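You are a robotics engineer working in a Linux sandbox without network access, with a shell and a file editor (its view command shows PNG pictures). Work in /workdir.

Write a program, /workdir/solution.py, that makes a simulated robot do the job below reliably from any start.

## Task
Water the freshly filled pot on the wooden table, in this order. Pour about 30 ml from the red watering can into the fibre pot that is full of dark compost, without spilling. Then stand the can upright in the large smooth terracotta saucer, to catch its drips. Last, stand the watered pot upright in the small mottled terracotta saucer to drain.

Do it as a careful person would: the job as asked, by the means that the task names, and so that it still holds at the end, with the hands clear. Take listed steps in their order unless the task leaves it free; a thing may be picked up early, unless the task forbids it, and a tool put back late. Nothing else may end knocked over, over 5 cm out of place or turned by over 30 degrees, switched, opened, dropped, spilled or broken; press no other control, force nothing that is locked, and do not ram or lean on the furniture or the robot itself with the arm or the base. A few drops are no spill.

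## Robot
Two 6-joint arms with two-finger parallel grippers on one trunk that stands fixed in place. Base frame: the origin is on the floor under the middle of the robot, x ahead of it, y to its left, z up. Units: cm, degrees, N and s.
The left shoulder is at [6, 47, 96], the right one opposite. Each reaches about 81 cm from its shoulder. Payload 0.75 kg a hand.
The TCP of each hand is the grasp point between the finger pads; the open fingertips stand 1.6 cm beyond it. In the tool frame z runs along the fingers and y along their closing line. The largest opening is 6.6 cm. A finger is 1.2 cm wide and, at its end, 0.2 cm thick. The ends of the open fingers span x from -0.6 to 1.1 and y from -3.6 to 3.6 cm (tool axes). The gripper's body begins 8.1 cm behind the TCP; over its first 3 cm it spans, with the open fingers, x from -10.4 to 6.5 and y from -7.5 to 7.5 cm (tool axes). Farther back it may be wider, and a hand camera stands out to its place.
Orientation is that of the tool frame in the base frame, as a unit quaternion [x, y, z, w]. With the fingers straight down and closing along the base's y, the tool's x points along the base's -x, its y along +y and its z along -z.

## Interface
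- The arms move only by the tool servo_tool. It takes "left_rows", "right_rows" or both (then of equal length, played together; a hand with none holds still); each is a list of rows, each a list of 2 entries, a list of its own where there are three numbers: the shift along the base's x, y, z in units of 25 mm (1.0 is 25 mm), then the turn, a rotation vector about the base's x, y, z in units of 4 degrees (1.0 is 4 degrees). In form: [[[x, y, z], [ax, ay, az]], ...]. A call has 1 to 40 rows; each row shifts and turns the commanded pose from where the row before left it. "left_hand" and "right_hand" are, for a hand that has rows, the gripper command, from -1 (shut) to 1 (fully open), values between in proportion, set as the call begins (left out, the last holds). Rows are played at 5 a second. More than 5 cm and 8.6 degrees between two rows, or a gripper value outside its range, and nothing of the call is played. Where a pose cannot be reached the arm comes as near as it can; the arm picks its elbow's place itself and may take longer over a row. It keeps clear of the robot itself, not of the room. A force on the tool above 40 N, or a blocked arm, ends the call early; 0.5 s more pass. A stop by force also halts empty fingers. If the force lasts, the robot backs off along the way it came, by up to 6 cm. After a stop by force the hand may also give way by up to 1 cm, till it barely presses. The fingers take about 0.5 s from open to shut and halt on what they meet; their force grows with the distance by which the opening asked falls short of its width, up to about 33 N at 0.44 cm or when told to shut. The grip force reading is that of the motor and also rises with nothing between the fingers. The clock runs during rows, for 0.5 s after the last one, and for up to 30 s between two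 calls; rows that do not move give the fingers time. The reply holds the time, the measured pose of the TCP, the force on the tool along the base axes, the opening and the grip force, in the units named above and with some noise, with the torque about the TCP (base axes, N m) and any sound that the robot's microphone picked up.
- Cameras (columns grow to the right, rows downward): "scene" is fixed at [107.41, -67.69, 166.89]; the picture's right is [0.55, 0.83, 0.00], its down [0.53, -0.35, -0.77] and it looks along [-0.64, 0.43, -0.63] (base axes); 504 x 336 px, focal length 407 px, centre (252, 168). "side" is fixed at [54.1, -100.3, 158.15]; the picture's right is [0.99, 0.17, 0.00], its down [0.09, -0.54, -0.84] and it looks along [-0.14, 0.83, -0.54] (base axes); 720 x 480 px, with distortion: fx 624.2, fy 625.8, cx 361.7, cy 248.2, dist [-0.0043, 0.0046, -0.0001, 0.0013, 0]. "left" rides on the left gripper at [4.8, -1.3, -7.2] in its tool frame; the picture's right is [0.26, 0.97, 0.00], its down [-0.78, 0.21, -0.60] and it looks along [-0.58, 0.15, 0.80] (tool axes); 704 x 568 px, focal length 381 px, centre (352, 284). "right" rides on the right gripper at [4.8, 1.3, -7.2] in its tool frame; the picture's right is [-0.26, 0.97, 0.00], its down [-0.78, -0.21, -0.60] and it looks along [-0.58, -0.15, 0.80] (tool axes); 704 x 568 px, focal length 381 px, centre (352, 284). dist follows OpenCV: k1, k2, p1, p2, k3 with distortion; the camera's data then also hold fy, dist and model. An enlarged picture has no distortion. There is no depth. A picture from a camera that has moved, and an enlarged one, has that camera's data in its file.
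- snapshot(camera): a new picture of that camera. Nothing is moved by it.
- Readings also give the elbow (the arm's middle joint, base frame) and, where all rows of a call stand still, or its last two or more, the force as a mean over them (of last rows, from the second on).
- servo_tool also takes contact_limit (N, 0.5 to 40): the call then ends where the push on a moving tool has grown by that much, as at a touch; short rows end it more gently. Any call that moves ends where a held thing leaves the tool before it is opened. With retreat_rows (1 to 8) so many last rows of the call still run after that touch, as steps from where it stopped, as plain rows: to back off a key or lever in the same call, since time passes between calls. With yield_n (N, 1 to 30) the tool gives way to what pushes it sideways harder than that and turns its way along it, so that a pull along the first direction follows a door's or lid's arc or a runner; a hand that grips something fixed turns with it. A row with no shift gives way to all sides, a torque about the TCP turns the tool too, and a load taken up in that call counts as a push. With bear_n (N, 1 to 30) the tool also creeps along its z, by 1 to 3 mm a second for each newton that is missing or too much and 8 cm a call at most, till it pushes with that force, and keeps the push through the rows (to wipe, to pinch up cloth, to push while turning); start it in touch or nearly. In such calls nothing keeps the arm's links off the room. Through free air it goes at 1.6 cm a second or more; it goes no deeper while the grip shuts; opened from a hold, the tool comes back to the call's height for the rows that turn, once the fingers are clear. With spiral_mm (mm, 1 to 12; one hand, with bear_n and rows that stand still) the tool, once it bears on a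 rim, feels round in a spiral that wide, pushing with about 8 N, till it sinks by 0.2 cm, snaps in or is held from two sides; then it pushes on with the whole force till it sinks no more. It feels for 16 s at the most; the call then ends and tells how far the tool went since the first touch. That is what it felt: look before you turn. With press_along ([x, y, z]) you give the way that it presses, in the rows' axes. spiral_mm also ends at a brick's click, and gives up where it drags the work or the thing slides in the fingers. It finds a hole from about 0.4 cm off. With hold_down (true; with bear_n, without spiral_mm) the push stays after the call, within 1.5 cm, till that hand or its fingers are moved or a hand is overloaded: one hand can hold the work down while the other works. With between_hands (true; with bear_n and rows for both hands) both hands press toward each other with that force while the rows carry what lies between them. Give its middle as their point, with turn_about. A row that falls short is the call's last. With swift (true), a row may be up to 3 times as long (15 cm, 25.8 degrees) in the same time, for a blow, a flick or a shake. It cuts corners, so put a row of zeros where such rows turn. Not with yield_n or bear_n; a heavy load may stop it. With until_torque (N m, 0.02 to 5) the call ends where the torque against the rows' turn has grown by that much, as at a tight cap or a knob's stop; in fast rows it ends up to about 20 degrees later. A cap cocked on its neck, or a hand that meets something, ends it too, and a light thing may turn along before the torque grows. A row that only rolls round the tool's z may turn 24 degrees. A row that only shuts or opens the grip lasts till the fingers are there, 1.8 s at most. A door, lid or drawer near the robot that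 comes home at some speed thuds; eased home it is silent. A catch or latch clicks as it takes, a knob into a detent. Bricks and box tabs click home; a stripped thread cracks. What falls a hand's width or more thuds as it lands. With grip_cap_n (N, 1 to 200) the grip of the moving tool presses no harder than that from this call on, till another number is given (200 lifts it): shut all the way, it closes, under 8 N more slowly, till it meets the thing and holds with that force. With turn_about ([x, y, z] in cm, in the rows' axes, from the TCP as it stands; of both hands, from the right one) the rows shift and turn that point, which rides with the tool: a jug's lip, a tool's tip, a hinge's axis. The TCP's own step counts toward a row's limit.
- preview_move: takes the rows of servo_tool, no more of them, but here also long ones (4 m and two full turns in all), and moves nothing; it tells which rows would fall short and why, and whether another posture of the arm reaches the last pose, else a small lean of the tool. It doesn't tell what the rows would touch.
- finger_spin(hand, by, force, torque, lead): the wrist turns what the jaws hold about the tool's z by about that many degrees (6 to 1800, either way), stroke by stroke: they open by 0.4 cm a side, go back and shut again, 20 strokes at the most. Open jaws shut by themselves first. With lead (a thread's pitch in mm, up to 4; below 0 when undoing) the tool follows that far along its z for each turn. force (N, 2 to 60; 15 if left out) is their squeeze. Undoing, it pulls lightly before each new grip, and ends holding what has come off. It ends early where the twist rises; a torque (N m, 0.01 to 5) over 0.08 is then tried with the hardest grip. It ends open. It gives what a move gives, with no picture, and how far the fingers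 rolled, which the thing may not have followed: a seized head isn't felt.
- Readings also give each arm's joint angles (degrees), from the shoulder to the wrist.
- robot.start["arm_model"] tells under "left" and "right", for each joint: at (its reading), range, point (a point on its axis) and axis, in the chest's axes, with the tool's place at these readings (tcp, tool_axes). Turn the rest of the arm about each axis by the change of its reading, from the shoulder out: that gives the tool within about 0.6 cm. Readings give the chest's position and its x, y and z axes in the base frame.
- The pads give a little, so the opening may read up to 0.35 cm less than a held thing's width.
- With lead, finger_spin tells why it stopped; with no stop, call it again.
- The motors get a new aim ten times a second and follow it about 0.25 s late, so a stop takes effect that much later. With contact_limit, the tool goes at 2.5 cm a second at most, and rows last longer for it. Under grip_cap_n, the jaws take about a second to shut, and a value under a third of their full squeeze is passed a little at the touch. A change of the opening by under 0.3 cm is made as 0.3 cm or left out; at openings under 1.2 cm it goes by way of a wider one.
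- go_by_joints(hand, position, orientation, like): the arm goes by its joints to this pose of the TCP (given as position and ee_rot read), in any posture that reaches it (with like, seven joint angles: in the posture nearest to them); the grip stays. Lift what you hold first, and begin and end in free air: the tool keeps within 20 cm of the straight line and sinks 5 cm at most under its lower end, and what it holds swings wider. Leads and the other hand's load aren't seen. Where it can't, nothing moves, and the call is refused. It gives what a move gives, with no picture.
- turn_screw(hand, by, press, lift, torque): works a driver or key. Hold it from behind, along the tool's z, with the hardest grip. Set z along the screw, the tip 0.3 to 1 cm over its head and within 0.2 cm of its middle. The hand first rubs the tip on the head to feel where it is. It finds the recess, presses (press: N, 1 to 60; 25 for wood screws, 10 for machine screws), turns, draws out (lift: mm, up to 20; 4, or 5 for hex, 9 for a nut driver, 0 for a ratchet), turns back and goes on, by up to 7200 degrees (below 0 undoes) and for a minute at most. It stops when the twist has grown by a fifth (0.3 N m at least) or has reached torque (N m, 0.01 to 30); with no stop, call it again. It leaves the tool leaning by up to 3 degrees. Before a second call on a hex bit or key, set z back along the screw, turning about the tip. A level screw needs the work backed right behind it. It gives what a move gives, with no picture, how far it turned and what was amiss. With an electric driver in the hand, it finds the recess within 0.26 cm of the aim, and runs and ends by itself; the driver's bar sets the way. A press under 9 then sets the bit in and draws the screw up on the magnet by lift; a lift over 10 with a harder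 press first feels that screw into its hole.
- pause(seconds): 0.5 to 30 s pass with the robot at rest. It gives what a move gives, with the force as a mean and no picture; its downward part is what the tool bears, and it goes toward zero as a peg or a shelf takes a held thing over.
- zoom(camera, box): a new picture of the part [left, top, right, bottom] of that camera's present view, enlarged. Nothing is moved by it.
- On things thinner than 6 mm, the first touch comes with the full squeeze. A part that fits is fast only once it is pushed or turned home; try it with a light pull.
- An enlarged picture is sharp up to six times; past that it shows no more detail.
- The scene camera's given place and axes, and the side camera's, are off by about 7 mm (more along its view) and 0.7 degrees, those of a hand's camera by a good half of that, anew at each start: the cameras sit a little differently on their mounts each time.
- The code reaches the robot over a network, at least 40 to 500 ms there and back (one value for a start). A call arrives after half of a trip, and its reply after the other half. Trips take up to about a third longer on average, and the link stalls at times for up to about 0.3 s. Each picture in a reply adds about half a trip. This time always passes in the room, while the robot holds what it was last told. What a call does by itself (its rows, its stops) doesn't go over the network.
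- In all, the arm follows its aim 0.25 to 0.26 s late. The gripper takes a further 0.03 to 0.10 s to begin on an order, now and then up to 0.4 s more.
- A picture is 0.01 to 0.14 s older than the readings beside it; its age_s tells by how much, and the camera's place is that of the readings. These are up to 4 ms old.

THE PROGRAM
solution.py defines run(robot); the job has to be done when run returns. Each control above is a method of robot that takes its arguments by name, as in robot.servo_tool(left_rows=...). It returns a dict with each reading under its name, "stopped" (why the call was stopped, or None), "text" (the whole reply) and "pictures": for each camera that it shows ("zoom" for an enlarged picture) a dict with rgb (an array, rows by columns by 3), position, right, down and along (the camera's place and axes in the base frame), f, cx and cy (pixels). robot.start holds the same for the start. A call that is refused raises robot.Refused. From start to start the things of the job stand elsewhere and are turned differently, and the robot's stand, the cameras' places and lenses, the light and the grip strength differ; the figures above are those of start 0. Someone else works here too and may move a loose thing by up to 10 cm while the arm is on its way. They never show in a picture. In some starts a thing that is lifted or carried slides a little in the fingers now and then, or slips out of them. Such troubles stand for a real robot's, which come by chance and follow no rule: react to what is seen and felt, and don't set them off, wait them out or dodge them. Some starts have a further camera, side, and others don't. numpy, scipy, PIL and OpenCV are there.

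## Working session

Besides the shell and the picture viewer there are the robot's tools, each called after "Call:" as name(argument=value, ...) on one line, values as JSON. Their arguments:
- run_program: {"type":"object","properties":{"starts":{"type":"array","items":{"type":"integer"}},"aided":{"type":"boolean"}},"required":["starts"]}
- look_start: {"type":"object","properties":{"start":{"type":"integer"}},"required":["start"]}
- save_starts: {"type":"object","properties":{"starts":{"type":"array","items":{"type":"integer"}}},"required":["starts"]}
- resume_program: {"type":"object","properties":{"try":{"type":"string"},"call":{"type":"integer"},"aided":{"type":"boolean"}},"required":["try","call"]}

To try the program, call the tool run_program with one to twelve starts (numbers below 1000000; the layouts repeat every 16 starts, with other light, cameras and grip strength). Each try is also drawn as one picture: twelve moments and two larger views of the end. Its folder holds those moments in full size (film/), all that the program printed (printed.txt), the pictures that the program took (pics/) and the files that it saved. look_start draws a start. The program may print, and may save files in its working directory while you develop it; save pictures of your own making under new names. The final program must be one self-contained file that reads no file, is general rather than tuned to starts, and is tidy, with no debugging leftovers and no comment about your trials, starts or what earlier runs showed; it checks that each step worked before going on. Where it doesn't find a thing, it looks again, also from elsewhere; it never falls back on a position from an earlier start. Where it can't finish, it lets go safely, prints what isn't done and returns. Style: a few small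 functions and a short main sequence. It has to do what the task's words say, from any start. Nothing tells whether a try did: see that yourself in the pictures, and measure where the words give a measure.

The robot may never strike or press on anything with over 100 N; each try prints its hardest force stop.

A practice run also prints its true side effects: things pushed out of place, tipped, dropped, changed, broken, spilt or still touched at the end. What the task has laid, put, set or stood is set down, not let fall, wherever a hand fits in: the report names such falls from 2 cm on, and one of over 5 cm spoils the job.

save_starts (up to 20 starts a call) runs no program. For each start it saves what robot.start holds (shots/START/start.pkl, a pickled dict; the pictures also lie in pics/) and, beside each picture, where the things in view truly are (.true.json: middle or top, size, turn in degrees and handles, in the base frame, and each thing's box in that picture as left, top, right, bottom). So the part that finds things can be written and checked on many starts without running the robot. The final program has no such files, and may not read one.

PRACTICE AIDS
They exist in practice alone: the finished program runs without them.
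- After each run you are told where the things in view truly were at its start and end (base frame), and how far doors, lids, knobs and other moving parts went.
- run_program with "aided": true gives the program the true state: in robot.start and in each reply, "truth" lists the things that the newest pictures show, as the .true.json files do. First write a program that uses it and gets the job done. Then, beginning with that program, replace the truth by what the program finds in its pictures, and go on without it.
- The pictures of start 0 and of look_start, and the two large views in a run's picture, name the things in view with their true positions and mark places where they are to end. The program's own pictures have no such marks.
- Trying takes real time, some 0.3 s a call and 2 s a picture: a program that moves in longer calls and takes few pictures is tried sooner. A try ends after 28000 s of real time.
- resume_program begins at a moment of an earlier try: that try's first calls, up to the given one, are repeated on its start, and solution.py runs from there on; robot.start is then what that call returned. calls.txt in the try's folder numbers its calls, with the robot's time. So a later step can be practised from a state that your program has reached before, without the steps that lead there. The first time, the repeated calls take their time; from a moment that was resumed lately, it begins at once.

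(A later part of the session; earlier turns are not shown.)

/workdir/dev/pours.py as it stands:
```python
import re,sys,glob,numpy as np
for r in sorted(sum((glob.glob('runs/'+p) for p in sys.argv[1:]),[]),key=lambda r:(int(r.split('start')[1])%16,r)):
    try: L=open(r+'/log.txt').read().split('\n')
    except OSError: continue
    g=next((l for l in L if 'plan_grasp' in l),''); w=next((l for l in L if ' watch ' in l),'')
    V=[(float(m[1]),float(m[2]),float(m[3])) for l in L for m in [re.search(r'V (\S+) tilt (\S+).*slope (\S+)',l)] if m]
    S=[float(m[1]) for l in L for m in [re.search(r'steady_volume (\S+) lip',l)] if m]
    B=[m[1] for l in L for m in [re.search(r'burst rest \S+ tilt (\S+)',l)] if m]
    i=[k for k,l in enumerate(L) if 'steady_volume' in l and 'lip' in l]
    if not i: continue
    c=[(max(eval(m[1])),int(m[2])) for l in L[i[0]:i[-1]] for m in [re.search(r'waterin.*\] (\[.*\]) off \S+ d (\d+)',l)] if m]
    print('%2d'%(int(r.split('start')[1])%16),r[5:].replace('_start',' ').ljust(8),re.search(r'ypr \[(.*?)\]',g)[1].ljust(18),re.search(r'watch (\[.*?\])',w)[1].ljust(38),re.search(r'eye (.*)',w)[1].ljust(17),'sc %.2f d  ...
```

Call:
run_program(starts=[105,121,112,123,128,130,137,139,143,153,144,129])

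```text
start 105: the program ran to its end; ended at 300 s after 195 calls; force stops 1, the hardest at 40 N; side effects: none; picture: runs/028_start105/film.png
truly, at the start (base frame, cm): small watering can middle [55.8, -18.8, 93.3], turned -13.0 degrees; filled fibre pot middle [53.7, 0.5, 89.5], turned 136.0 degrees; plant saucer middle [42.4, -35.7, 86.4], turned -100.0 degrees; plant saucer middle [55.0, 18.0, 86.0], turned 90.0 degrees; wooden plant label middle [42.9, 14.6, 85.7], turned 165.0 degrees; wooden plant label middle [43.0, 14.6, 85.5], turned 165.0 degrees; wooden plant label middle [42.9, 14.6, 85.3], turned 165.0 degrees; wooden plant label middle [42.9, 14.6, 85.1], turned 166.0 degrees; wooden pot tamper middle [42.0, 30.0, 88.3], turned 90.0 degrees; bamboo tray middle [56.6, 0.5, 86.1], turned 92.0 degrees; empty fibre pot middle [42.5, 40.0, 87.9], turned 150.0 degrees
truly, at the end (base frame, cm): small watering can middle [39.0, -32.7, 94.1], turned -42.0 degrees; filled fibre pot middle [55.0, 17.8, 88.5], turned 151.0 degrees; plant saucer middle [42.4, -35.7, 86.4], turned -100.0 degrees; plant saucer middle [55.0, 18.0, 86.0], turned 90.0 degrees; kitchen roll middle [46.0, 56.0, 96.5], turned 90.0 degrees; empty fibre pot middle [42.5, 40.0, 87.9], turned 150.0 degrees; wooden pot tamper middle [42.0, 30.0, 88.3], turned 90.0 degrees; lid middle [56.5, 47.5, 90.6], turned 90.0 degrees; jar of coriander seed middle [56.5, 47.5, 87.9], turned 90.0 degrees; wooden plant label middle [42.9, 14.6, 85.7], turned 165.0 degrees; wooden plant label middle [43.0, 14.6, 85.5], turned 165.0 degrees; wooden plant label middle [42.9, 14.6, 85.3], turned 165.0 degrees; wooden plant label middle [42.9, 14.6, 85.1], turned 166.0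 degrees; steel seed scoop middle [60.5, 28.5, 85.4], turned -5.0 degrees
truly, parts that move: plant mister trigger turns from 0 (shut) to 20 (open) degrees: -0 at the start, -0 to -0 on the way, -0 at the end
 164.4 Setback: the right arm stopped: stopped in row 3 (right hand): the force on the tool passed its limit at 40 N (the readings are from after the stop); the commanded pose is now the measured one.
 300.0 Done: 30 ml poured, and the can and the pot stand in their saucers.

start 121: the program ran to its end; ended at 241 s after 171 calls; force stops 0; side effects: none; picture: runs/028_start121/film.png
truly, at the start (base frame, cm): small watering can middle [55.8, -18.8, 93.3], turned -14.0 degrees; filled fibre pot middle [53.7, 0.4, 89.5], turned 136.0 degrees; plant saucer middle [42.4, -35.7, 86.4], turned -100.0 degrees; plant saucer middle [55.0, 18.0, 86.0], turned 90.0 degrees; wooden plant label middle [42.9, 14.6, 85.7], turned 165.0 degrees; wooden plant label middle [43.0, 14.6, 85.5], turned 165.0 degrees; wooden plant label middle [42.9, 14.6, 85.3], turned 165.0 degrees; wooden plant label middle [42.9, 14.6, 85.1], turned 166.0 degrees; wooden pot tamper middle [42.0, 30.0, 88.3], turned 90.0 degrees; bamboo tray middle [56.6, 0.4, 86.1], turned 92.0 degrees; empty fibre pot middle [42.5, 40.0, 87.9], turned 150.0 degrees
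truly, at the end (base frame, cm): small watering can middle [39.5, -32.2, 94.1], turned -48.0 degrees; filled fibre pot middle [55.1, 17.7, 88.5], turned 149.0 degrees; plant saucer middle [42.4, -35.7, 86.4], turned -100.0 degrees; plant saucer middle [55.0, 18.0, 86.0], turned 90.0 degrees; kitchen roll middle [46.0, 56.0, 96.5], turned 90.0 degrees; empty fibre pot middle [42.5, 40.0, 87.9], turned 150.0 degrees; wooden pot tamper middle [42.0, 30.0, 88.3], turned 90.0 degrees; lid middle [56.5, 47.5, 90.6], turned 90.0 degrees; jar of coriander seed middle [56.5, 47.5, 87.9], turned 90.0 degrees; wooden plant label middle [42.9, 14.6, 85.7], turned 165.0 degrees; wooden plant label middle [43.0, 14.6, 85.5], turned 165.0 degrees; wooden plant label middle [42.9, 14.6, 85.3], turned 165.0 degrees; wooden plant label middle [42.9, 14.6, 85.1], turned 166.0 degrees; steel seed scoop middle [60.5, 28.5, 85.4], turned -5.0 degrees
 240.6 Done: 30 ml poured, and the can and the pot stand in their saucers.

start 112: the program ran to its end; ended at 300 s after 183 calls; force stops 0; side effects: none; picture: runs/028_start112/film.png
truly, at the start (base frame, cm): small watering can middle [66.8, -15.3, 93.3], turned -114.0 degrees; filled fibre pot middle [58.7, 10.4, 89.5], turned 136.0 degrees; plant saucer middle [46.1, -28.2, 86.4], turned -178.0 degrees; plant saucer middle [58.6, 27.7, 86.0], turned -180.0 degrees; plant mister trigger middle [47.3, -84.5, 103.0], turned to -0.0 degrees (shut 0.0, open 20.0); plant mister middle [50.0, -83.0, 96.2], turned 30.0 degrees; wooden plant label middle [47.9, 24.6, 85.7], turned 165.0 degrees; wooden plant label middle [48.0, 24.6, 85.5], turned 165.0 degrees; wooden plant label middle [47.9, 24.6, 85.3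], turned 165.0 degrees; wooden plant label middle [47.9, 24.6, 85.1], turned 166.0 degrees; wooden pot tamper middle [47.0, 40.0, 88.3], turned 90.0 degrees; bamboo tray middle [61.6, 10.4, 86.1], turned 92.0 degrees
truly, at the end (base frame, cm): small watering can middle [46.2, -24.0, 94.1], turned -84.0 degrees; filled fibre pot middle [58.5, 27.4, 88.5], turned 151.0 degrees; plant saucer middle [46.1, -28.2, 86.4], turned -178.0 degrees; plant saucer middle [58.6, 27.7, 86.0], turned -180.0 degrees; wooden pot tamper middle [47.0, 40.0, 88.3], turned 90.0 degrees; empty fibre pot middle [47.5, 50.0, 87.9], turned 150.0 degrees; wooden plant label middle [47.9, 24.6, 85.7], turned 165.0 degrees; wooden plant label middle [48.0, 24.6, 85.5], turned 165.0 degrees; wooden plant label middle [47.9, 24.6, 85.3], turned 165.0 degrees; wooden plant label middle [47.9, 24.6, 85.1], turned 166.0 degrees; kitchen roll middle [51.0, 66.0, 96.5], turned 90.0 degrees; lid middle [61.5, 57.5, 90.6], turned 90.0 degrees; steel seed scoop middle [65.5, 38.5, 85.4], turned -5.0 degrees
truly, parts that move: plant mister trigger turns from 0 (shut) to 20 (open) degrees: -0 at the start, -0 to -0 on the way, -0 at the end
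 300.3 Done: 30 ml poured, and the can and the pot stand in their saucers.

start 123: the program ran to its end; ended at 293 s after 161 calls; force stops 0; side effects: none; picture: runs/028_start123/film.png
truly, at the start (base frame, cm): small watering can middle [54.3, -14.9, 93.3], turned -103.0 degrees; filled fibre pot middle [48.7, 10.4, 89.5], turned 136.0 degrees; plant saucer middle [37.2, -19.2, 86.4], turned -85.0 degrees; plant saucer middle [52.5, 28.2, 86.0], turned -101.0 degrees; wooden plant label middle [37.9, 24.6, 85.7], turned 165.0 degrees; wooden plant label middle [38.0, 24.6, 85.5], turned 165.0 degrees; wooden plant label middle [37.9, 24.6, 85.3], turned 165.0 degrees; plant mister middle [40.0, -83.0, 96.2], turned 30.0 degrees; wooden plant label middle [37.9, 24.6, 85.1], turned 166.0 degrees; wooden pot tamper middle [37.0, 40.0, 88.3], turned 90.0 degrees; bamboo tray middle [51.6, 10.4, 86.1], turned 92.0 degrees; empty fibre pot middle [37.5, 50.0, 87.9], turned 150.0 degrees; bowl of vermiculite middle [57.0, -80.0, 87.5], turned 90.0 degrees; steel seed scoop middle [55.5, 38.5, 85.4], turned -5.0 degrees
truly, at the end (base frame, cm): small watering can middle [35.0, -15.4, 94.1], turned -62.0 degrees; filled fibre pot middle [52.2, 28.4, 88.5], turned 146.0 degrees; plant saucer middle [37.2, -19.2, 86.4], turned -85.0 degrees; plant saucer middle [52.5, 28.2, 86.0], turned -101.0 degrees; wooden pot tamper middle [37.0, 40.0, 88.3], turned 90.0 degrees; empty fibre pot middle [37.5, 50.0, 87.9], turned 150.0 degrees; wooden plant label middle [37.9, 24.6, 85.7], turned 165.0 degrees; wooden plant label middle [38.0, 24.6, 85.5], turned 165.0 degrees; kitchen roll middle [41.0, 66.0, 96.5], turned 90.0 degrees;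 lid middle [51.5, 57.5, 90.6], turned 90.0 degrees; steel seed scoop middle [55.5, 38.5, 85.4], turned -5.0 degrees; empty fibre pot middle [61.5, -35.0, 87.9], turned 130.0 degrees; jar of coriander seed middle [51.5, 57.5, 87.9], turned 90.0 degrees; plant label marked coriander middle [61.0, 50.0, 85.1], turned 102.0 degrees; bamboo tray middle [51.6, 10.4, 86.1], turned 92.0 degrees
 293.2 Done: 39 ml poured, and the can and the pot stand in their saucers.

start 128: the program ran to its end; ended at 223 s after 155 calls; force stops 0; side effects: none; picture: runs/028_start128/film.png
truly, at the start (base frame, cm): small watering can middle [66.8, -15.3, 93.3], turned -114.0 degrees; filled fibre pot middle [58.7, 10.5, 89.5], turned 136.0 degrees; plant saucer middle [46.1, -28.2, 86.4], turned -178.0 degrees; plant saucer middle [58.6, 27.7, 86.0], turned -180.0 degrees; plant mister trigger middle [47.4, -84.5, 103.0], turned to -0.0 degrees (shut 0.0, open 20.0); wooden plant label middle [47.9, 24.6, 85.7], turned 165.0 degrees; wooden plant label middle [48.0, 24.6, 85.5], turned 165.0 degrees; wooden plant label middle [47.9, 24.6, 85.3], turned 165.0 degrees; wooden plant label middle [47.9, 24.6, 85.1], turned 166.0 degrees; plant mister middle [50.0, -83.0, 96.2], turned 30.0 degrees; wooden pot tamper middle [47.0, 40.0, 88.3], turned 90.0 degrees; bamboo tray middle [61.6, 10.5, 86.1], turned 92.0 degrees; empty fibre pot middle [47.5, 50.0, 87.9], turned 150.0 degrees
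truly, at the end (base frame, cm): small watering can middle [46.1, -24.0, 94.1], turned -85.0 degrees; filled fibre pot middle [58.7, 27.6, 88.5], turned 151.0 degrees; plant saucer middle [46.1, -28.2, 86.4], turned -178.0 degrees; plant saucer middle [58.6, 27.7, 86.0], turned -180.0 degrees; wooden pot tamper middle [47.0, 40.0, 88.3], turned 90.0 degrees; empty fibre pot middle [47.5, 50.0, 87.9], turned 150.0 degrees; wooden plant label middle [47.9, 24.6, 85.7], turned 165.0 degrees; wooden plant label middle [48.0, 24.6, 85.5], turned 165.0 degrees; wooden plant label middle [47.9, 24.6, 85.3], turned 165.0 degrees; wooden plant label middle [47.9, 24.6, 85.1], turned 166.0 degrees; kitchen roll middle [51.0, 66.0, 96.5], turned 90.0 degrees; lid middle [61.5, 57.5, 90.6], turned 90.0 degrees; steel seed scoop middle [65.5, 38.5, 85.4], turned -5.0 degrees
truly, parts that move: plant mister trigger turns from 0 (shut) to 20 (open) degrees: -0 at the start, -0 to -0 on the way, -0 at the end
 222.7 Done: 30 ml poured, and the can and the pot stand in their saucers.

start 130: the program ran to its end; ended at 319 s after 173 calls; force stops 0; side effects: none; picture: runs/028_start130/film.png
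truly, at the start (base frame, cm): small watering can middle [66.9, -24.9, 93.3], turned -85.0 degrees; filled fibre pot middle [53.7, 0.5, 89.5], turned 136.0 degrees; plant saucer middle [42.4, -20.1, 86.4], turned 164.0 degrees; plant saucer middle [57.3, 19.3, 86.0], turned -164.0 degrees; wooden plant label middle [42.9, 14.6, 85.7], turned 165.0 degrees; wooden plant label middle [43.0, 14.6, 85.5], turned 165.0 degrees; wooden plant label middle [42.9, 14.6, 85.3], turned 165.0 degrees; wooden plant label middle [42.9, 14.6, 85.1], turned 166.0 degrees; plant mister trigger middle [42.4, -94.5, 103.0], turned to -0.0 degrees (shut 0.0, open 20.0); wooden pot tamper middle [42.0, 30.0, 88.3], turned 90.0 degrees; plant mister middle [45.0, -93.0, 96.2], turned 30.0 degrees; bamboo tray middle [56.6, 0.5, 86.1], turned 92.0 degrees; empty fibre pot middle [42.5, 40.0, 87.9], turned 150.0 degrees
truly, at the end (base frame, cm): small watering can middle [38.3, -19.6, 94.1], turned -11.0 degrees; filled fibre pot middle [57.3, 19.3, 88.5], turned 167.0 degrees; plant saucer middle [42.4, -20.1, 86.4], turned 164.0 degrees; plant saucer middle [57.3, 19.3, 86.0], turned -164.0 degrees; kitchen roll middle [46.0, 56.0, 96.5], turned 90.0 degrees; empty fibre pot middle [42.5, 40.0, 87.9], turned 150.0 degrees; wooden pot tamper middle [42.0, 30.0, 88.3], turned 90.0 degrees; lid middle [56.5, 47.5, 90.6], turned 90.0 degrees; jar of coriander seed middle [56.5, 47.5, 87.9], turned 90.0 degrees; wooden plant label middle [42.9, 14.6, 85.7], turned 165.0 degrees; wooden plant label middle [43.0, 14.6, 85.5], turned 165.0 degrees; wooden plant label middle [42.9, 14.6, 85.3], turned 165.0 degrees; wooden plant label middle [42.9, 14.6, 85.1], turned 166.0 degrees; steel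 seed scoop middle [60.5, 28.5, 85.4], turned -5.0 degrees
truly, parts that move: plant mister trigger turns from 0 (shut) to 20 (open) degrees: -0 at the start, -0 to -0 on the way, -0 at the end
 318.3 Done: 34 ml poured, and the can and the pot stand in their saucers.

start 137: the program ran to its end; ended at 228 s after 163 calls; force stops 0; side effects: none; picture: runs/028_start137/film.png
truly, at the start (base frame, cm): small watering can middle [55.8, -18.8, 93.3], turned -13.0 degrees; filled fibre pot middle [53.7, 0.5, 89.5], turned 136.0 degrees; plant saucer middle [42.4, -35.7, 86.4], turned -100.0 degrees; plant saucer middle [55.0, 18.0, 86.0], turned 90.0 degrees; wooden plant label middle [42.9, 14.6, 85.7], turned 165.0 degrees; wooden plant label middle [43.0, 14.6, 85.5], turned 165.0 degrees; wooden plant label middle [42.9, 14.6, 85.3], turned 165.0 degrees; wooden plant label middle [42.9, 14.6, 85.1], turned 166.0 degrees; wooden pot tamper middle [42.0, 30.0, 88.3], turned 90.0 degrees; bamboo tray middle [56.6, 0.5, 86.1], turned 92.0 degrees; empty fibre pot middle [42.5, 40.0, 87.9], turned 150.0 degrees
truly, at the end (base frame, cm): small watering can middle [38.7, -33.0, 94.1], turned -36.0 degrees; filled fibre pot middle [55.0, 17.9, 88.5], turned 152.0 degrees; plant saucer middle [42.4, -35.7, 86.4], turned -100.0 degrees; plant saucer middle [55.0, 18.0, 86.0], turned 90.0 degrees; kitchen roll middle [46.0, 56.0, 96.5], turned 90.0 degrees; empty fibre pot middle [42.5, 40.0, 87.9], turned 150.0 degrees; wooden pot tamper middle [42.0, 30.0, 88.3], turned 90.0 degrees; lid middle [56.5, 47.5, 90.6], turned 90.0 degrees; jar of coriander seed middle [56.5, 47.5, 87.9], turned 90.0 degrees; wooden plant label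 middle [42.9, 14.6, 85.7], turned 165.0 degrees; wooden plant label middle [43.0, 14.6, 85.5], turned 165.0 degrees; wooden plant label middle [42.9, 14.6, 85.3], turned 165.0 degrees; steel seed scoop middle [60.5, 28.5, 85.4], turned -5.0 degrees
 228.1 Done: 32 ml poured, and the can and the pot stand in their saucers.

start 139: the program ran to its end; ended at 262 s after 155 calls; force stops 0; side effects: none; picture: runs/028_start139/film.png
truly, at the start (base frame, cm): small watering can middle [54.3, -14.9, 93.3], turned -103.0 degrees; filled fibre pot middle [48.7, 10.4, 89.5], turned 136.0 degrees; plant saucer middle [37.2, -19.2, 86.4], turned -85.0 degrees; plant saucer middle [52.5, 28.2, 86.0], turned -101.0 degrees; plant mister trigger middle [37.3, -84.5, 103.0], turned to -0.0 degrees (shut 0.0, open 20.0); plant mister middle [40.0, -83.0, 96.2], turned 30.0 degrees; wooden plant label middle [37.9, 24.6, 85.7], turned 165.0 degrees; wooden plant label middle [38.0, 24.6, 85.5], turned 165.0 degrees; wooden plant label middle [37.9, 24.6, 85.3], turned 165.0 degrees; wooden plant label middle [37.9, 24.6, 85.1], turned 166.0 degrees; bamboo tray middle [51.6, 10.4, 86.1], turned 92.0 degrees; wooden pot tamper middle [37.0, 40.0, 88.3], turned 90.0 degrees; bowl of vermiculite middle [57.0, -80.0, 87.5], turned 90.0 degrees
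truly, at the end (base frame, cm): small watering can middle [35.3, -15.1, 94.1], turned -64.0 degrees; filled fibre pot middle [52.2, 28.4, 88.5], turned 147.0 degrees; plant saucer middle [37.2, -19.2, 86.4], turned -85.0 degrees; plant saucer middle [52.5, 28.2, 86.0], turned -101.0 degrees; wooden pot tamper middle [37.0, 40.0, 88.3], turned 90.0 degrees; empty fibre pot middle [37.5, 50.0, 87.9], turned 150.0 degrees; wooden plant label middle [37.9, 24.6, 85.7], turned 165.0 degrees; wooden plant label middle [38.0, 24.6, 85.5], turned 165.0 degrees; wooden plant label middle [37.9, 24.6, 85.3], turned 165.0 degrees; wooden plant label middle [37.9, 24.6, 85.1], turned 166.0 degrees; kitchen roll middle [41.0, 66.0, 96.5], turned 90.0 degrees; lid middle [51.5, 57.5, 90.6], turned 90.0 degrees; steel seed scoop middle [55.5, 38.5, 85.4], turned -5.0 degrees; empty fibre pot middle [61.5, -35.0, 87.9], turned 130.0 degrees; jar of coriander seed middle [51.5, 57.5, 87.9], turned 90.0 degrees; plant label marked coriander middle [61.0, 50.0, 85.1], turned 102.0 degrees
truly, parts that move: plant mister trigger turns from 0 (shut) to 20 (open) degrees: -0 at the start, -0 to -0 on the way, -0 at the end
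 261.6 Done: 31 ml poured, and the can and the pot stand in their saucers.

start 143: the program ran to its end; ended at 262 s after 165 calls; force stops 0; side effects: none; picture: runs/028_start143/film.png
truly, at the start (base frame, cm): small watering can middle [63.2, -20.8, 93.3], turned -66.0 degrees; filled fibre pot middle [53.7, 5.5, 89.5], turned 136.0 degrees; plant saucer middle [40.4, -28.5, 86.4], turned -90.0 degrees; plant saucer middle [56.2, 24.2, 86.0], turned -172.0 degrees; plant mister trigger middle [42.4, -89.5, 103.0], turned to -0.0 degrees (shut 0.0, open 20.0); wooden plant label middle [42.9, 19.6, 85.7], turned 165.0 degrees; wooden plant label middle [43.0, 19.6, 85.5], turned 165.0 degrees; wooden plant label middle [42.9, 19.6, 85.3], turned 165.0 degrees; wooden plant label middle [42.9, 19.6, 85.1], turned 166.0 degrees; plant mister middle [45.0, -88.0, 96.2], turned 30.0 degrees; wooden pot tamper middle [42.0, 35.0, 88.3], turned 90.0 degrees; bamboo tray middle [56.6, 5.5, 86.1], turned 92.0 degrees
truly, at the end (base frame, cm): small watering can middle [36.3, -27.1, 94.1], turned -21.0 degrees; filled fibre pot middle [55.9, 24.4, 88.5], turned 150.0 degrees; plant saucer middle [40.4, -28.5, 86.4], turned -90.0 degrees; plant saucer middle [56.2, 24.2, 86.0], turned -172.0 degrees; wooden pot tamper middle [42.0, 35.0, 88.3], turned 90.0 degrees; empty fibre pot middle [42.5, 45.0, 87.9], turned 150.0 degrees; wooden plant label middle [42.9, 19.6, 85.7], turned 165.0 degrees; wooden plant label middle [43.0, 19.6, 85.5], turned 165.0 degrees; wooden plant label middle [42.9, 19.6, 85.3], turned 165.0 degrees; lid middle [56.5, 52.5, 90.6], turned 90.0 degrees; wooden plant label middle [42.9, 19.6, 85.1], turned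 166.0 degrees; jar of coriander seed middle [56.5, 52.5, 87.9], turned 90.0 degrees; steel seed scoop middle [60.5, 33.5, 85.4], turned -5.0 degrees; empty fibre pot middle [66.5, -40.0, 87.9], turned 130.0 degrees
truly, parts that move: plant mister trigger turns from 0 (shut) to 20 (open) degrees: -0 at the start, -0 to -0 on the way, -0 at the end
 262.1 Done: 29 ml poured, and the can and the pot stand in their saucers.

start 153: the program ran to its end; ended at 229 s after 158 calls; force stops 0; side effects: none; picture: runs/028_start153/film.png
truly, at the start (base frame, cm): small watering can middle [55.8, -18.8, 93.3], turned -14.0 degrees; filled fibre pot middle [53.7, 0.4, 89.5], turned 136.0 degrees; plant saucer middle [42.4, -35.7, 86.4], turned -100.0 degrees; plant saucer middle [55.0, 18.0, 86.0], turned 90.0 degrees; wooden plant label middle [42.9, 14.6, 85.7], turned 165.0 degrees; wooden plant label middle [43.0, 14.6, 85.5], turned 165.0 degrees; wooden plant label middle [42.9, 14.6, 85.3], turned 165.0 degrees; wooden plant label middle [42.9, 14.6, 85.1], turned 166.0 degrees; plant mister trigger middle [42.3, -94.5, 103.0], turned to -0.0 degrees (shut 0.0, open 20.0); wooden pot tamper middle [42.0, 30.0, 88.3], turned 90.0 degrees; plant mister middle [45.0, -93.0, 96.2], turned 30.0 degrees; bamboo tray middle [56.6, 0.4, 86.1], turned 92.0 degrees; empty fibre pot middle [42.5, 40.0, 87.9], turned 150.0 degrees
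truly, at the end (base frame, cm): small watering can middle [39.2, -32.5, 94.1], turned -44.0 degrees; filled fibre pot middle [55.1, 17.8, 88.5], turned 151.0 degrees; plant saucer middle [42.4, -35.7, 86.4], turned -100.0 degrees; plant saucer middle [55.0, 18.0, 86.0], turned 90.0 degrees; kitchen roll middle [46.0, 56.0, 96.5], turned 90.0 degrees; empty fibre pot middle [42.5, 40.0, 87.9], turned 150.0 degrees; wooden pot tamper middle [42.0, 30.0, 88.3], turned 90.0 degrees; lid middle [56.5, 47.5, 90.6], turned 90.0 degrees; jar of coriander seed middle [56.5, 47.5, 87.9], turned 90.0 degrees; wooden plant label middle [42.9, 14.6, 85.7], turned 165.0 degrees; wooden plant label middle [43.0, 14.6, 85.5], turned 165.0 degrees; wooden plant label middle [42.9, 14.6, 85.3], turned 165.0 degrees; wooden plant label middle [42.9, 14.6, 85.1], turned 166.0 degrees; steel seed scoop middle [60.5, 28.5, 85.4], turned -5.0 degrees
truly, parts that move: plant mister trigger turns from 0 (shut) to 20 (open) degrees: -0 at the start, -0 to -0 on the way, -0 at the end
 228.8 Done: 31 ml poured, and the can and the pot stand in their saucers.

start 144: the program ran to its end; ended at 317 s after 183 calls; force stops 0; side effects: none; picture: runs/028_start144/film.png
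truly, at the start (base frame, cm): small watering can middle [66.8, -15.3, 93.3], turned -114.0 degrees; filled fibre pot middle [58.7, 10.4, 89.5], turned 136.0 degrees; plant saucer middle [46.1, -28.2, 86.4], turned -178.0 degrees; plant saucer middle [58.6, 27.7, 86.0], turned -180.0 degrees; plant mister trigger middle [47.3, -84.5, 103.0], turned to -0.0 degrees (shut 0.0, open 20.0); plant mister middle [50.0, -83.0, 96.2], turned 30.0 degrees; wooden plant label middle [47.9, 24.6, 85.7], turned 165.0 degrees; wooden plant label middle [48.0, 24.6, 85.5], turned 165.0 degrees; wooden plant label middle [47.9, 24.6, 85.3], turned 165.0 degrees; wooden plant label middle [47.9, 24.6, 85.1], turned 166.0 degrees; wooden pot tamper middle [47.0, 40.0, 88.3], turned 90.0 degrees
truly, at the end (base frame, cm): small watering can middle [43.3, -25.1, 94.1], turned -54.0 degrees; filled fibre pot middle [58.8, 27.8, 88.5], turned 152.0 degrees; plant saucer middle [46.1, -28.2, 86.4], turned -178.0 degrees; plant saucer middle [58.6, 27.7, 86.0], turned -180.0 degrees; wooden pot tamper middle [47.0, 40.0, 88.3], turned 90.0 degrees; empty fibre pot middle [47.5, 50.0, 87.9], turned 150.0 degrees; wooden plant label middle [47.9, 24.6, 85.7], turned 165.0 degrees; wooden plant label middle [48.0, 24.6, 85.5], turned 165.0 degrees; wooden plant label middle [47.9, 24.6, 85.3], turned 165.0 degrees; wooden plant label middle [47.9, 24.6, 85.1], turned 166.0 degrees; kitchen roll middle [51.0, 66.0, 96.5], turned 90.0 degrees; lid middle [61.5, 57.5, 90.6], turned 90.0 degrees; steel seed scoop middle [65.5, 38.5, 85.4], turned -5.0 degrees
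truly, parts that move: plant mister trigger turns from 0 (shut) to 20 (open) degrees: -0 at the start, -0 to -0 on the way, -0 at the end
  49.2 Setback: the watering can has moved.
 316.4 Done: 28 ml poured, and the can and the pot stand in their saucers.

start 129: the program ran to its end; ended at 258 s after 158 calls; force stops 0; side effects: none; picture: runs/028_start129/film.png
truly, at the start (base frame, cm): small watering can middle [56.5, -13.9, 93.3], turned 107.0 degrees; filled fibre pot middle [48.7, 10.4, 89.5], turned 136.0 degrees; plant saucer middle [38.4, -19.8, 86.4], turned 90.0 degrees; plant saucer middle [51.5, 29.1, 86.0], turned -3.0 degrees; plant mister trigger middle [37.3, -84.5, 103.0], turned to -0.0 degrees (shut 0.0, open 20.0); plant mister middle [40.0, -83.0, 96.2], turned 30.0 degrees; wooden plant label middle [37.9, 24.6, 85.7], turned 165.0 degrees; wooden plant label middle [38.0, 24.6, 85.5], turned 165.0 degrees; wooden plant label middle [37.9, 24.6, 85.3], turned 165.0 degrees; wooden plant label middle [37.9, 24.6, 85.1], turned 166.0 degrees; bamboo tray middle [51.6, 10.4, 86.1], turned 92.0 degrees; wooden pot tamper middle [37.0, 40.0, 88.3], turned 90.0 degrees; bowl of vermiculite middle [57.0, -80.0, 87.5], turned 90.0 degrees
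truly, at the end (base frame, cm): small watering can middle [42.6, -20.7, 94.1], turned 171.0 degrees; filled fibre pot middle [51.2, 28.9, 88.5], turned 150.0 degrees; plant saucer middle [38.4, -19.8, 86.4], turned 90.0 degrees; plant saucer middle [51.5, 29.1, 86.0], turned -3.0 degrees; wooden pot tamper middle [37.0, 40.0, 88.3], turned 90.0 degrees; empty fibre pot middle [37.5, 50.0, 87.9], turned 150.0 degrees; wooden plant label middle [37.9, 24.6, 85.7], turned 165.0 degrees; kitchen roll middle [41.0, 66.0, 96.5], turned 90.0 degrees; lid middle [51.5, 57.5, 90.6], turned 90.0 degrees; steel seed scoop middle [55.5, 38.5, 85.4], turned -5.0 degrees; empty fibre pot middle [61.5, -35.0, 87.9], turned 130.0 degrees; jar of coriander seed middle [51.5, 57.5, 87.9], turned 90.0 degrees; plant label marked coriander middle [61.0, 50.0, 85.1], turned 102.0 degrees; bamboo tray middle [51.6, 10.4, 86.1], turned 92.0 degrees
truly, parts that move: plant mister trigger turns from 0 (shut) to 20 (open) degrees: -0 at the start, -0 to -0 on the way, -0 at the end
 257.4 Done: 29 ml poured, and the can and the pot stand in their saucers.
```

```bash
cd /workdir && python3 dev/pours.py '028*' | cut -c1-200; for s in 123 130; do echo == $s; grep -v 'filled' runs/028_start$s/log.txt | sed -n '/ watch /,/plan_seat/p' | head -70 | sed 's/\[[0-9., ]*\] off/off/' | cut -c1-150; done
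```

```text
 0 028 112  -180.   16.  -90.  [ -37.   15.   67.  -25.   45. -110.]  [ 8. 15. 29.]     sc 0.89 d 42 V0 265 S [262 260 254 245 231] sl 0.1 ['33.4', '34.3', '34.5']
 0 028 128  -180.   16.  -90.  [ -38.   10.   74.  -25.   43. -109.]  [ 8. 15. 30.]     sc 0.92 d 42 V0 258 S [257 252 245 240 232 226] sl 0.1 ['33.6', '33.7', '34.0']
 0 028 144  -180.   16.  -90.  [-34.  14.  68. -44.  52. -89.]        [ 3. 15. 28.]     sc 0.89 d 42 V0 257 S [258 256 245 234 230] sl 0.0 ['33.5', '34.5', '34.9']
 1 028 129    0. -16. -90.     [-35.   7.  65.  -0.  83. 139.]        [ 3. 14. 27.]     sc 0.98 d 39 V0 260 S [263 258 251 242 235 234] sl 1.1 ['33.4', '33.5', '33.8']
 2 028 130  -180.   16.  -90.  [ -55.   27.   49.    9.   47. -149.]  [ 8. 15. 29.]     sc 0.90 d 42 V0 264 S [263 262 257 247 240 229] sl -0.2 ['33.4', '34.2', '34.4']
 9 028 105  -180.   16.  -90.  [-35.  36.  46. -14.  40. 166.]        [ 10. -12.  22.]  sc 0.92 d 35 V0 266 S [267 268 261 252 241 237] sl 0.6 ['33.2', '34.1', '34.3']
 9 028 121  -180.   16.  -90.  [ -56.   27.   48.   10.   47. -150.]  [ 8. 15. 29.]     sc 0.82 d 42 V0 260 S [259 260 255 247 242 234] sl -0.4 ['33.5', '34.3', '34.5']
 9 028 137  -180.   16.  -90.  [ -56.   22.   56.   10.   44. -151.]  [ 8. 15. 29.]     sc 0.89 d 42 V0 259 S [257 257 251 240 229 225] sl 0.2 ['33.6', '34.4', '34.6']
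 9 028 153  -180.   16.  -90.  [ -26.   35.   54.  -71.   40. -120.]  [ 11. -14.  25.]  sc 0.95 d 39 V0 266 S [267 266 260 250 243 236] sl -0.2 ['33.2', '34.1', '34.3']
11 028 123  -180.   16.  -90.  [-37.  -8.  89. -33.  56. -84.]        [10. 18. 33.]     sc 0.79 d 45 V0 261 S [258 256 248 239 233 219] sl -2.1 ['33.5', '34.5', '34.8']
11 028 139  -180.   16.  -90.  [-38. -10.  91. -33.  56. -85.]        [10. 18. 33.]     sc 0.90 d 44 V0 256 S [255 250 245 240 238 232] sl -0.2 ['33.6', '33.8', '34.0']
15 028 143    0. -16.  90.     [ -48.    8.   77.  -13.   38. -124.]  [ 8. 15. 29.]     sc 0.92 d 41 V0 259 S [258 258 253 242 231 229] sl 1.0 ['33.5', '34.4', '34.6']
== 123
  65.9 watch [-37.  -8.  89. -33.  56. -84.] eye [10. 18. 33.]
  65.9   see#32 waterin [ 47.93 -13.56  93.68] ypr [91.4 20.3  4. ] off 3.4 d 136 L
  65.9   see#33 waterin [ 49.14 -12.46  92.99] ypr [90.5 20.6  3.5] off 1.7 d 104 L
  65.9 misreading [-2.15  1.33  0.47] ypr [1.  9.5 2.5] bias [-0.02 -0.01 -0.31] ypr [-0.1  4.2 -0.9]
  65.9   see#34 waterin [ 47.05 -12.75  93.82] ypr [97.6 24.  11.9] off 1.6 d 41 L
  73.3 bring err [ 0.04 -0.24 -0.08 -0.7   0.04  0.1 ] width 0.61
  73.3   see#35 waterin [ 46.19 -11.23  92.01] ypr [95.7 19.3  8.3] off 0.3 d 42 T
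  79.9   see#36 waterin [ 47.32 -11.92  91.74] ypr [90.3 15.4  0.8] off 3.5 d 138 L
  79.9   see#37 waterin [ 48.51 -10.77  90.9 ] ypr [89.4 15.8  0.3] off 1.7 d 107 L
  79.9 misreading [-2.11  1.45  0.36] ypr [1.4 9.4 2.9] bias [-0.02 -0.01 -0.31] ypr [-0.1  4.2 -0.9]
  79.9   see#38 waterin [ 45.72 -11.33  91.78] ypr [95.5 19.2  8.4] off 2.2 d 45 L
  79.9 water_volume V 261.1 tilt 15.6 lat 30 fwd 27 n 33/33 x -4.2..-1.3 slope 0.9
  87.2 bring err [ 0.02 -0.12 -0.13 -0.34 -0.22 -0.16] width 0.61
  87.2   see#39 waterin [ 46.22 -12.52  93.47] ypr [95.7 28.1  7.4] off 0.2 d 44 T
  87.2   see#40 waterin [ 46.2  -12.49  93.53] ypr [95.5 28.2  7.3] off 0.1 d 44 T
  87.2 water_volume V 258.5 tilt 24.6 lat 29 fwd 18 n 45/47 x -4.1..0.0 slope -1.1
  87.2   see#41 waterin [ 46.19 -12.45  93.53] ypr [95.5 28.   7.3] off 0.0 d 44 T
  87.2 water_volume V 258.6 tilt 24.4 lat 29 fwd 18 n 45/47 x -4.2..-0.0 slope -1.0
  87.2 steady_volume 258.5 lip [-1.22 -0.22 10.64]
  98.5 burst rest 24.5 tilt 33.5 s 1.77 poured~ 13.0
  98.5   see#42 waterin [ 45.86 -12.58  92.92] ypr [96.3 28.6  8.4] off 0.1 d 45 T
  98.5 water_volume V 255.8 tilt 25.1 lat 28 fwd 17 n 44/46 x -4.0..0.1 slope -0.4
  98.5   see#43 waterin [ 45.83 -12.59  92.98] ypr [96.3 28.6  8.4] off 0.1 d 45 T
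  98.5 water_volume V 256.6 tilt 25.0 lat 28 fwd 17 n 43/45 x -3.9..0.1 slope 0.0
  98.5 steady_volume 256.2 lip [-1.24  0.03  9.73]
 107.8 burst rest 24.5 tilt 34.5 s 1.77 poured~ 15.4
 107.8   see#44 waterin [ 45.94 -12.56  93.17] ypr [96.1 28.7  8.2] off 0.0 d 45 T
 107.8 water_volume V 246.6 tilt 25.1 lat 29 fwd 17 n 44/46 x -3.9..0.2 slope -0.2
 107.8   see#45 waterin [ 45.92 -12.59  93.17] ypr [96.1 28.7  8.2] off 0.0 d 45 T
 107.8 water_volume V 248.4 tilt 25.1 lat 29 fwd 17 n 42/44 x -3.9..0.0 slope 0.0
 107.8   see#46 waterin [ 45.98 -12.61  93.16] ypr [96.3 28.5  8.1] off 0.1 d 45 T
 107.8 water_volume V 246.0 tilt 24.9 lat 28 fwd 17 n 44/46 x -4.0..0.1 slope -1.1
 107.8   see#47 waterin [ 45.93 -12.62  93.23] ypr [96.1 28.6  8.2] off 0.1 d 45 T
 107.8 water_volume V 247.9 tilt 25.0 lat 29 fwd 17 n 43/45 x -4.0..0.1 slope -0.3
 107.8   see#48 waterin [ 45.93 -12.65  93.2 ] ypr [96.3 28.4  8.2] off 0.0 d 45 T
 107.8 water_volume V 250.7 tilt 24.8 lat 29 fwd 17 n 43/45 x -4.0..0.1 slope -0.7
 107.8 steady_volume 247.9 lip [-1.3  -0.02 10.05]
 124.7 burst rest 24.5 tilt 34.8 s 3.00 poured~ 23.6
 124.7   see#49 waterin [ 46.55 -13.07  92.05] ypr [97.8 27.4  9.1] off 1.4 d 46 T
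 124.7 water_volume V 238.3 tilt 24.1 lat 29 fwd 18 n 45/48 x -4.4..-0.1 slope -3.2
 124.7   see#50 waterin [ 46.49 -13.07  92.08] ypr [97.8 27.4  9.1] off 0.1 d 46 T
 124.7 water_volume V 239.2 tilt 24.1 lat 29 fwd 18 n 44/47 x -4.4..-0.0 slope -3.1
 124.7 steady_volume 238.7 lip [-1.75 -0.26  9.3 ]
 130.1 bring err [ 0.1  -0.06  0.15  0.08 -0.11 -0.22] width 0.61
 130.1   see#51 waterin [ 46.34 -12.43  93.66] ypr [96.8 28.2  8.2] off 0.4 d 45 T
 139.3 burst rest 24.5 tilt 35.1 s 3.00 poured~ 29.0
 139.3   see#52 waterin [ 46.55 -12.82  92.46] ypr [97.2 28.3  8.6] off 0.8 d 46 T
 139.3 water_volume V 236.1 tilt 24.9 lat 29 fwd 17 n 44/49 x -4.2..0.2 slope -4.2
 139.3   see#53 waterin [ 46.53 -12.75  92.61] ypr [97.3 28.1  8.5] off 0.2 d 46 T
 139.3 water_volume V 232.9 tilt 24.7 lat 29 fwd 18 n 45/50 x -4.2..0.2 slope -4.3
 139.3   see#54 waterin [ 46.5  -12.78  92.65] ypr [97.3 28.1  8.6] off 0.1 d 46 T
 139.3 water_volume V 232.9 tilt 24.7 lat 29 fwd 18 n 45/49 x -4.2..0.1 slope -4.2
 139.3 steady_volume 232.9 lip [-1.44 -0.27  9.71]
 145.9 bring err [ 0.1  -0.06 -0.04 -0.08  0.04  0.06] width 0.61
 145.9   see#55 waterin [ 46.37 -12.47  93.19] ypr [97.2 28.3  8.4] off 0.1 d 45 T
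 153.9 burst rest 24.5 tilt 35.3 s 2.17 poured~ 30.0
 153.9   see#56 waterin [ 46.41 -12.48  92.93] ypr [97.4 28.1  8.5] off 0.1 d 46 T
 153.9 water_volume V 217.4 tilt 24.7 lat 29 fwd 18 n 47/49 x -4.3..0.2 slope -4.7
 153.9   see#57 waterin [ 46.45 -12.59  92.83] ypr [97.4 28.2  8.6] off 0.1 d 46 T
 153.9 water_volume V 220.3 tilt 24.8 lat 29 fwd 18 n 44/49 x -4.2..0.3 slope -5.1
 153.9   see#58 waterin [ 46.39 -12.56  92.95] ypr [97.4 28.   8.6] off 0.1 d 46 T
 153.9 water_volume V 219.1 tilt 24.6 lat 29 fwd 18 n 45/48 x -4.3..0.2 slope -4.6
 153.9   see#59 waterin [ 46.39 -12.57  93.06] ypr [97.3 28.2  8.5] off 0.1 d 46 T
 153.9 water_volume V 214.3 tilt 24.7 lat 29 fwd 18 n 48/49 x -4.3..0.2 slope -4.8
 153.9   see#60 waterin [ 46.4  -12.64  93.03] ypr [97.3 28.2  8.6] off 0.1 d 46 T
 153.9 water_volume V 219.6 tilt 24.8 lat 29 fwd 18 n 47/49 x -4.3..0.1 slope -4.4
 153.9 steady_volume 219.1 lip [-1.28 -0.16 10.04]
 173.7 find large saucer [ 36.53 -20.16] 0 [0.8, 0.47, 0.99, 0.25, 0.73, 0.86]
 173.7 plan_seat [ 36.53 -20.16  85.8 ] ypr [118.   0.   0.] q [  42.  -16.  143. -156.   33.   90.]
 185.7 watch [-31.  37.  51. -68.  82. -77.] eye [ 20. -21.  28.]
== 130
  71.8 watch [ -55.   27.   49.    9.   47. -149.] eye [ 8. 15. 29.]
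  71.8   see#32 waterin [ 61.95 -21.05  93.68] ypr [109.3  16.2  -0.1] off 2.2 d 96 L
  71.8   see#33 waterin [ 64.85 -19.92  92.74] ypr [108.   16.6  -1.7] off 2.2 d 144 L
  71.8 misreading [-1.46 -0.18  0.17] ypr [-1.5  1.1 -0.2] bias [-0.    0.    0.03] ypr [ 0.  -0.6 -0.3]
  71.8   see#34 waterin [ 64.19 -19.5   92.99] ypr [107.7  14.3  -5.2] off 1.3 d 41 L
  83.9 bring err [ 0.19  0.2   0.4   0.21 -0.67 -0.07] width 0.73
  83.9   see#35 waterin [ 61.1  -19.12  92.68] ypr [108.   13.   -4.9] off 0.2 d 39 T
  87.2 bring err [ 0.13  0.06  0.29 -0.05 -0.61  0.17] width 0.73
  87.2   see#36 waterin [ 61.11 -19.    91.79] ypr [108.   13.1  -4.9] off 0.1 d 40 T
  91.6   see#37 waterin [ 58.76 -20.63  92.59] ypr [109.5  15.    0.3] off 2.3 d 98 L
  91.6   see#38 waterin [ 61.68 -19.47  91.45] ypr [108.3  15.4  -1.1] off 2.2 d 144 L
  91.6 misreading [-1.49 -0.13  0.11] ypr [-1.5  1.1 -0.1] bias [-0.    0.    0.03] ypr [ 0.  -0.6 -0.3]
  91.6   see#39 waterin [ 61.19 -19.05  91.95] ypr [108.   13.6  -4.7] off 1.4 d 42 L
  91.6 water_volume V 264.0 tilt 15.2 lat 28 fwd 25 n 43/43 x -4.3..-1.2 slope 0.1
  98.9 bring err [ 0.05  0.2   0.14  0.32 -0.29 -0.05] width 0.73
  98.9   see#40 waterin [ 61.57 -20.13  94.01] ypr [107.4  22.3  -5.4] off 0.3 d 41 T
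 103.9 bring err [ 0.09 -0.09  0.04 -0.03 -0.19 -0.22] width 0.73
 103.9   see#41 waterin [ 61.8  -20.34  92.65] ypr [107.5  22.7  -4.7] off 0.1 d 42 T
 103.9   see#42 waterin [ 61.8  -20.36  92.56] ypr [107.5  22.8  -4.6] off 0.1 d 42 T
 103.9 water_volume V 263.3 tilt 24.4 lat 27 fwd 15 n 48/50 x -3.7..0.1 slope 0.1
 103.9   see#43 waterin [ 61.81 -20.36  92.55] ypr [107.5  22.7  -4.6] off 0.0 d 42 T
 103.9 water_volume V 262.7 tilt 24.4 lat 27 fwd 15 n 48/51 x -3.6..0.2 slope -0.2
 103.9 steady_volume 263.0 lip [-1.23 -0.1  10.04]
 115.3 burst rest 24.4 tilt 33.4 s 1.77 poured~ 13.0
 115.3   see#44 waterin [ 61.85 -20.13  92.91] ypr [107.5  22.9  -4.9] off 0.2 d 42 T
 115.3 water_volume V 262.3 tilt 24.5 lat 27 fwd 15 n 49/52 x -3.6..0.2 slope -0.7
 115.3   see#45 waterin [ 61.8  -20.15  92.94] ypr [107.5  22.8  -5. ] off 0.1 d 42 T
 115.3 water_volume V 262.3 tilt 24.5 lat 27 fwd 15 n 48/51 x -3.7..0.1 slope -0.3
 115.3 steady_volume 262.3 lip [-1.  -0.1 10.2]
 125.3 burst rest 24.4 tilt 34.2 s 1.77 poured~ 13.7
 125.3   see#46 waterin [ 61.74 -20.14  92.92] ypr [107.7  22.7  -4.7] off 0.1 d 42 T
 125.3 water_volume V 256.1 tilt 24.3 lat 27 fwd 15 n 48/50 x -3.6..0.2 slope -0.4
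 125.3   see#47 waterin [ 61.73 -20.19  92.91] ypr [107.7  22.7  -4.6] off 0.1 d 42 T
 125.3 water_volume V 258.2 tilt 24.4 lat 27 fwd 15 n 49/52 x -3.6..0.2 slope -0.5
 125.3   see#48 waterin [ 61.72 -20.21  92.94] ypr [107.7  22.7  -4.7] off 0.0 d 42 T
 125.3 water_volume V 256.4 tilt 24.4 lat 27 fwd 15 n 48/51 x -3.6..0.1 slope -0.2
 125.3   see#49 waterin [ 61.72 -20.21  92.96] ypr [107.8  22.6  -4.6] off 0.0 d 42 T
 125.3 water_volume V 257.3 tilt 24.3 lat 27 fwd 15 n 49/51 x -3.7..0.0 slope -0.3
 125.3 steady_volume 256.8 lip [-1.09  0.06 10.65]
 139.5 burst rest 24.4 tilt 34.4 s 3.00 poured~ 14.8
 139.5   see#50 waterin [ 61.79 -20.05  92.61] ypr [107.9  23.   -4.5] off 0.1 d 43 T
 139.5 water_volume V 246.8 tilt 24.6 lat 27 fwd 14 n 47/50 x -3.5..0.3 slope 0.1
 139.5   see#51 waterin [ 61.78 -20.06  92.65] ypr [107.9  22.9  -4.7] off 0.0 d 43 T
 139.5 water_volume V 247.4 tilt 24.5 lat 27 fwd 15 n 46/50 x -3.5..0.2 slope 0.0
 139.5 steady_volume 247.1 lip [-0.88  0.05 10.22]
 150.3 burst rest 24.4 tilt 34.8 s 3.00 poured~ 25.7
 150.3   see#52 waterin [ 61.96 -20.    92.71] ypr [108.   22.6  -4.6] off 0.1 d 43 T
 150.3 water_volume V 239.4 tilt 24.3 lat 27 fwd 15 n 48/50 x -3.6..0.2 slope -0.7
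 150.3   see#53 waterin [ 62.01 -20.09  92.7 ] ypr [107.8  22.9  -4.7] off 0.1 d 43 T
 150.3 water_volume V 240.7 tilt 24.5 lat 27 fwd 15 n 48/51 x -3.6..0.2 slope 0.2
 150.3   see#54 waterin [ 61.99 -20.1   92.73] ypr [108.   22.8  -4.6] off 0.0 d 43 T
 150.3 water_volume V 239.5 tilt 24.5 lat 27 fwd 15 n 48/51 x -3.6..0.3 slope -0.4
 150.3 steady_volume 239.5 lip [-1.01  0.   10.52]
 162.3 burst rest 24.4 tilt 35.1 s 2.53 poured~ 30.0
 162.3   see#55 waterin [ 62.07 -19.96  92.47] ypr [108.1  22.5  -4.8] off 0.1 d 43 T
 162.3 water_volume V 230.9 tilt 24.1 lat 27 fwd 15 n 46/49 x -3.6..0.2 slope -0.1
 162.3   see#56 waterin [ 62.01 -19.99  92.54] ypr [108.1  22.5  -4.8] off 0.1 d 43 T
 162.3 water_volume V 228.1 tilt 24.2 lat 27 fwd 15 n 45/48 x -3.6..0.1 slope 0.3
 162.3   see#57 waterin [ 62.01 -20.03  92.54] ypr [108.   22.7  -4.8] off 0.0 d 43 T
 162.3 water_volume V 229.6 tilt 24.3 lat 27 fwd 15 n 47/49 x -3.7..0.1 slope 0.1
 162.3   see#58 waterin [ 61.99 -20.05  92.57] ypr [108.1  22.6  -4.8] off 0.0 d 43 T
 162.3 water_volume V 229.1 tilt 24.2 lat 27 fwd 15 n 46/49 x -3.6..0.1 slope -0.2
 162.3 steady_volume 229.4 lip [-1.06  0.07 10.44]
 191.0 watch [ -58.   18.   74.  -24.   32. -106.] eye [-13.  16.  19.]
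 196.7 find large saucer [ 43.2  -19.69] 0 [0.41, 0.81, 0.32, 0.51, 0.16, 0.94]
 196.7 plan_seat [ 43.2  -19.69  85.8 ] ypr [171.   0.   0.] q [ 12.  14. 113. -76. -72. -24.]
 206.5 watch [-50.  25.  68. -33.  57.  15.] eye [ 14. -22.  18.]
 206.5   see#64 waterin [ 43.5  -20.61  91.89] ypr [169.3   2.2  -1.6] off 2.1 d 108 L
 206.5   see#65 waterin [ 46.33 -19.27  90.2 ] ypr [168.8   3.4  -2. ] off 2.7 d 143 L
 206.5 misreading [-1.33  0.29  0.84] ypr [-1.8  1.4 -1.5] bias [-0.    0.    0.03] ypr [ 0.  -0.6 -0.3]
```

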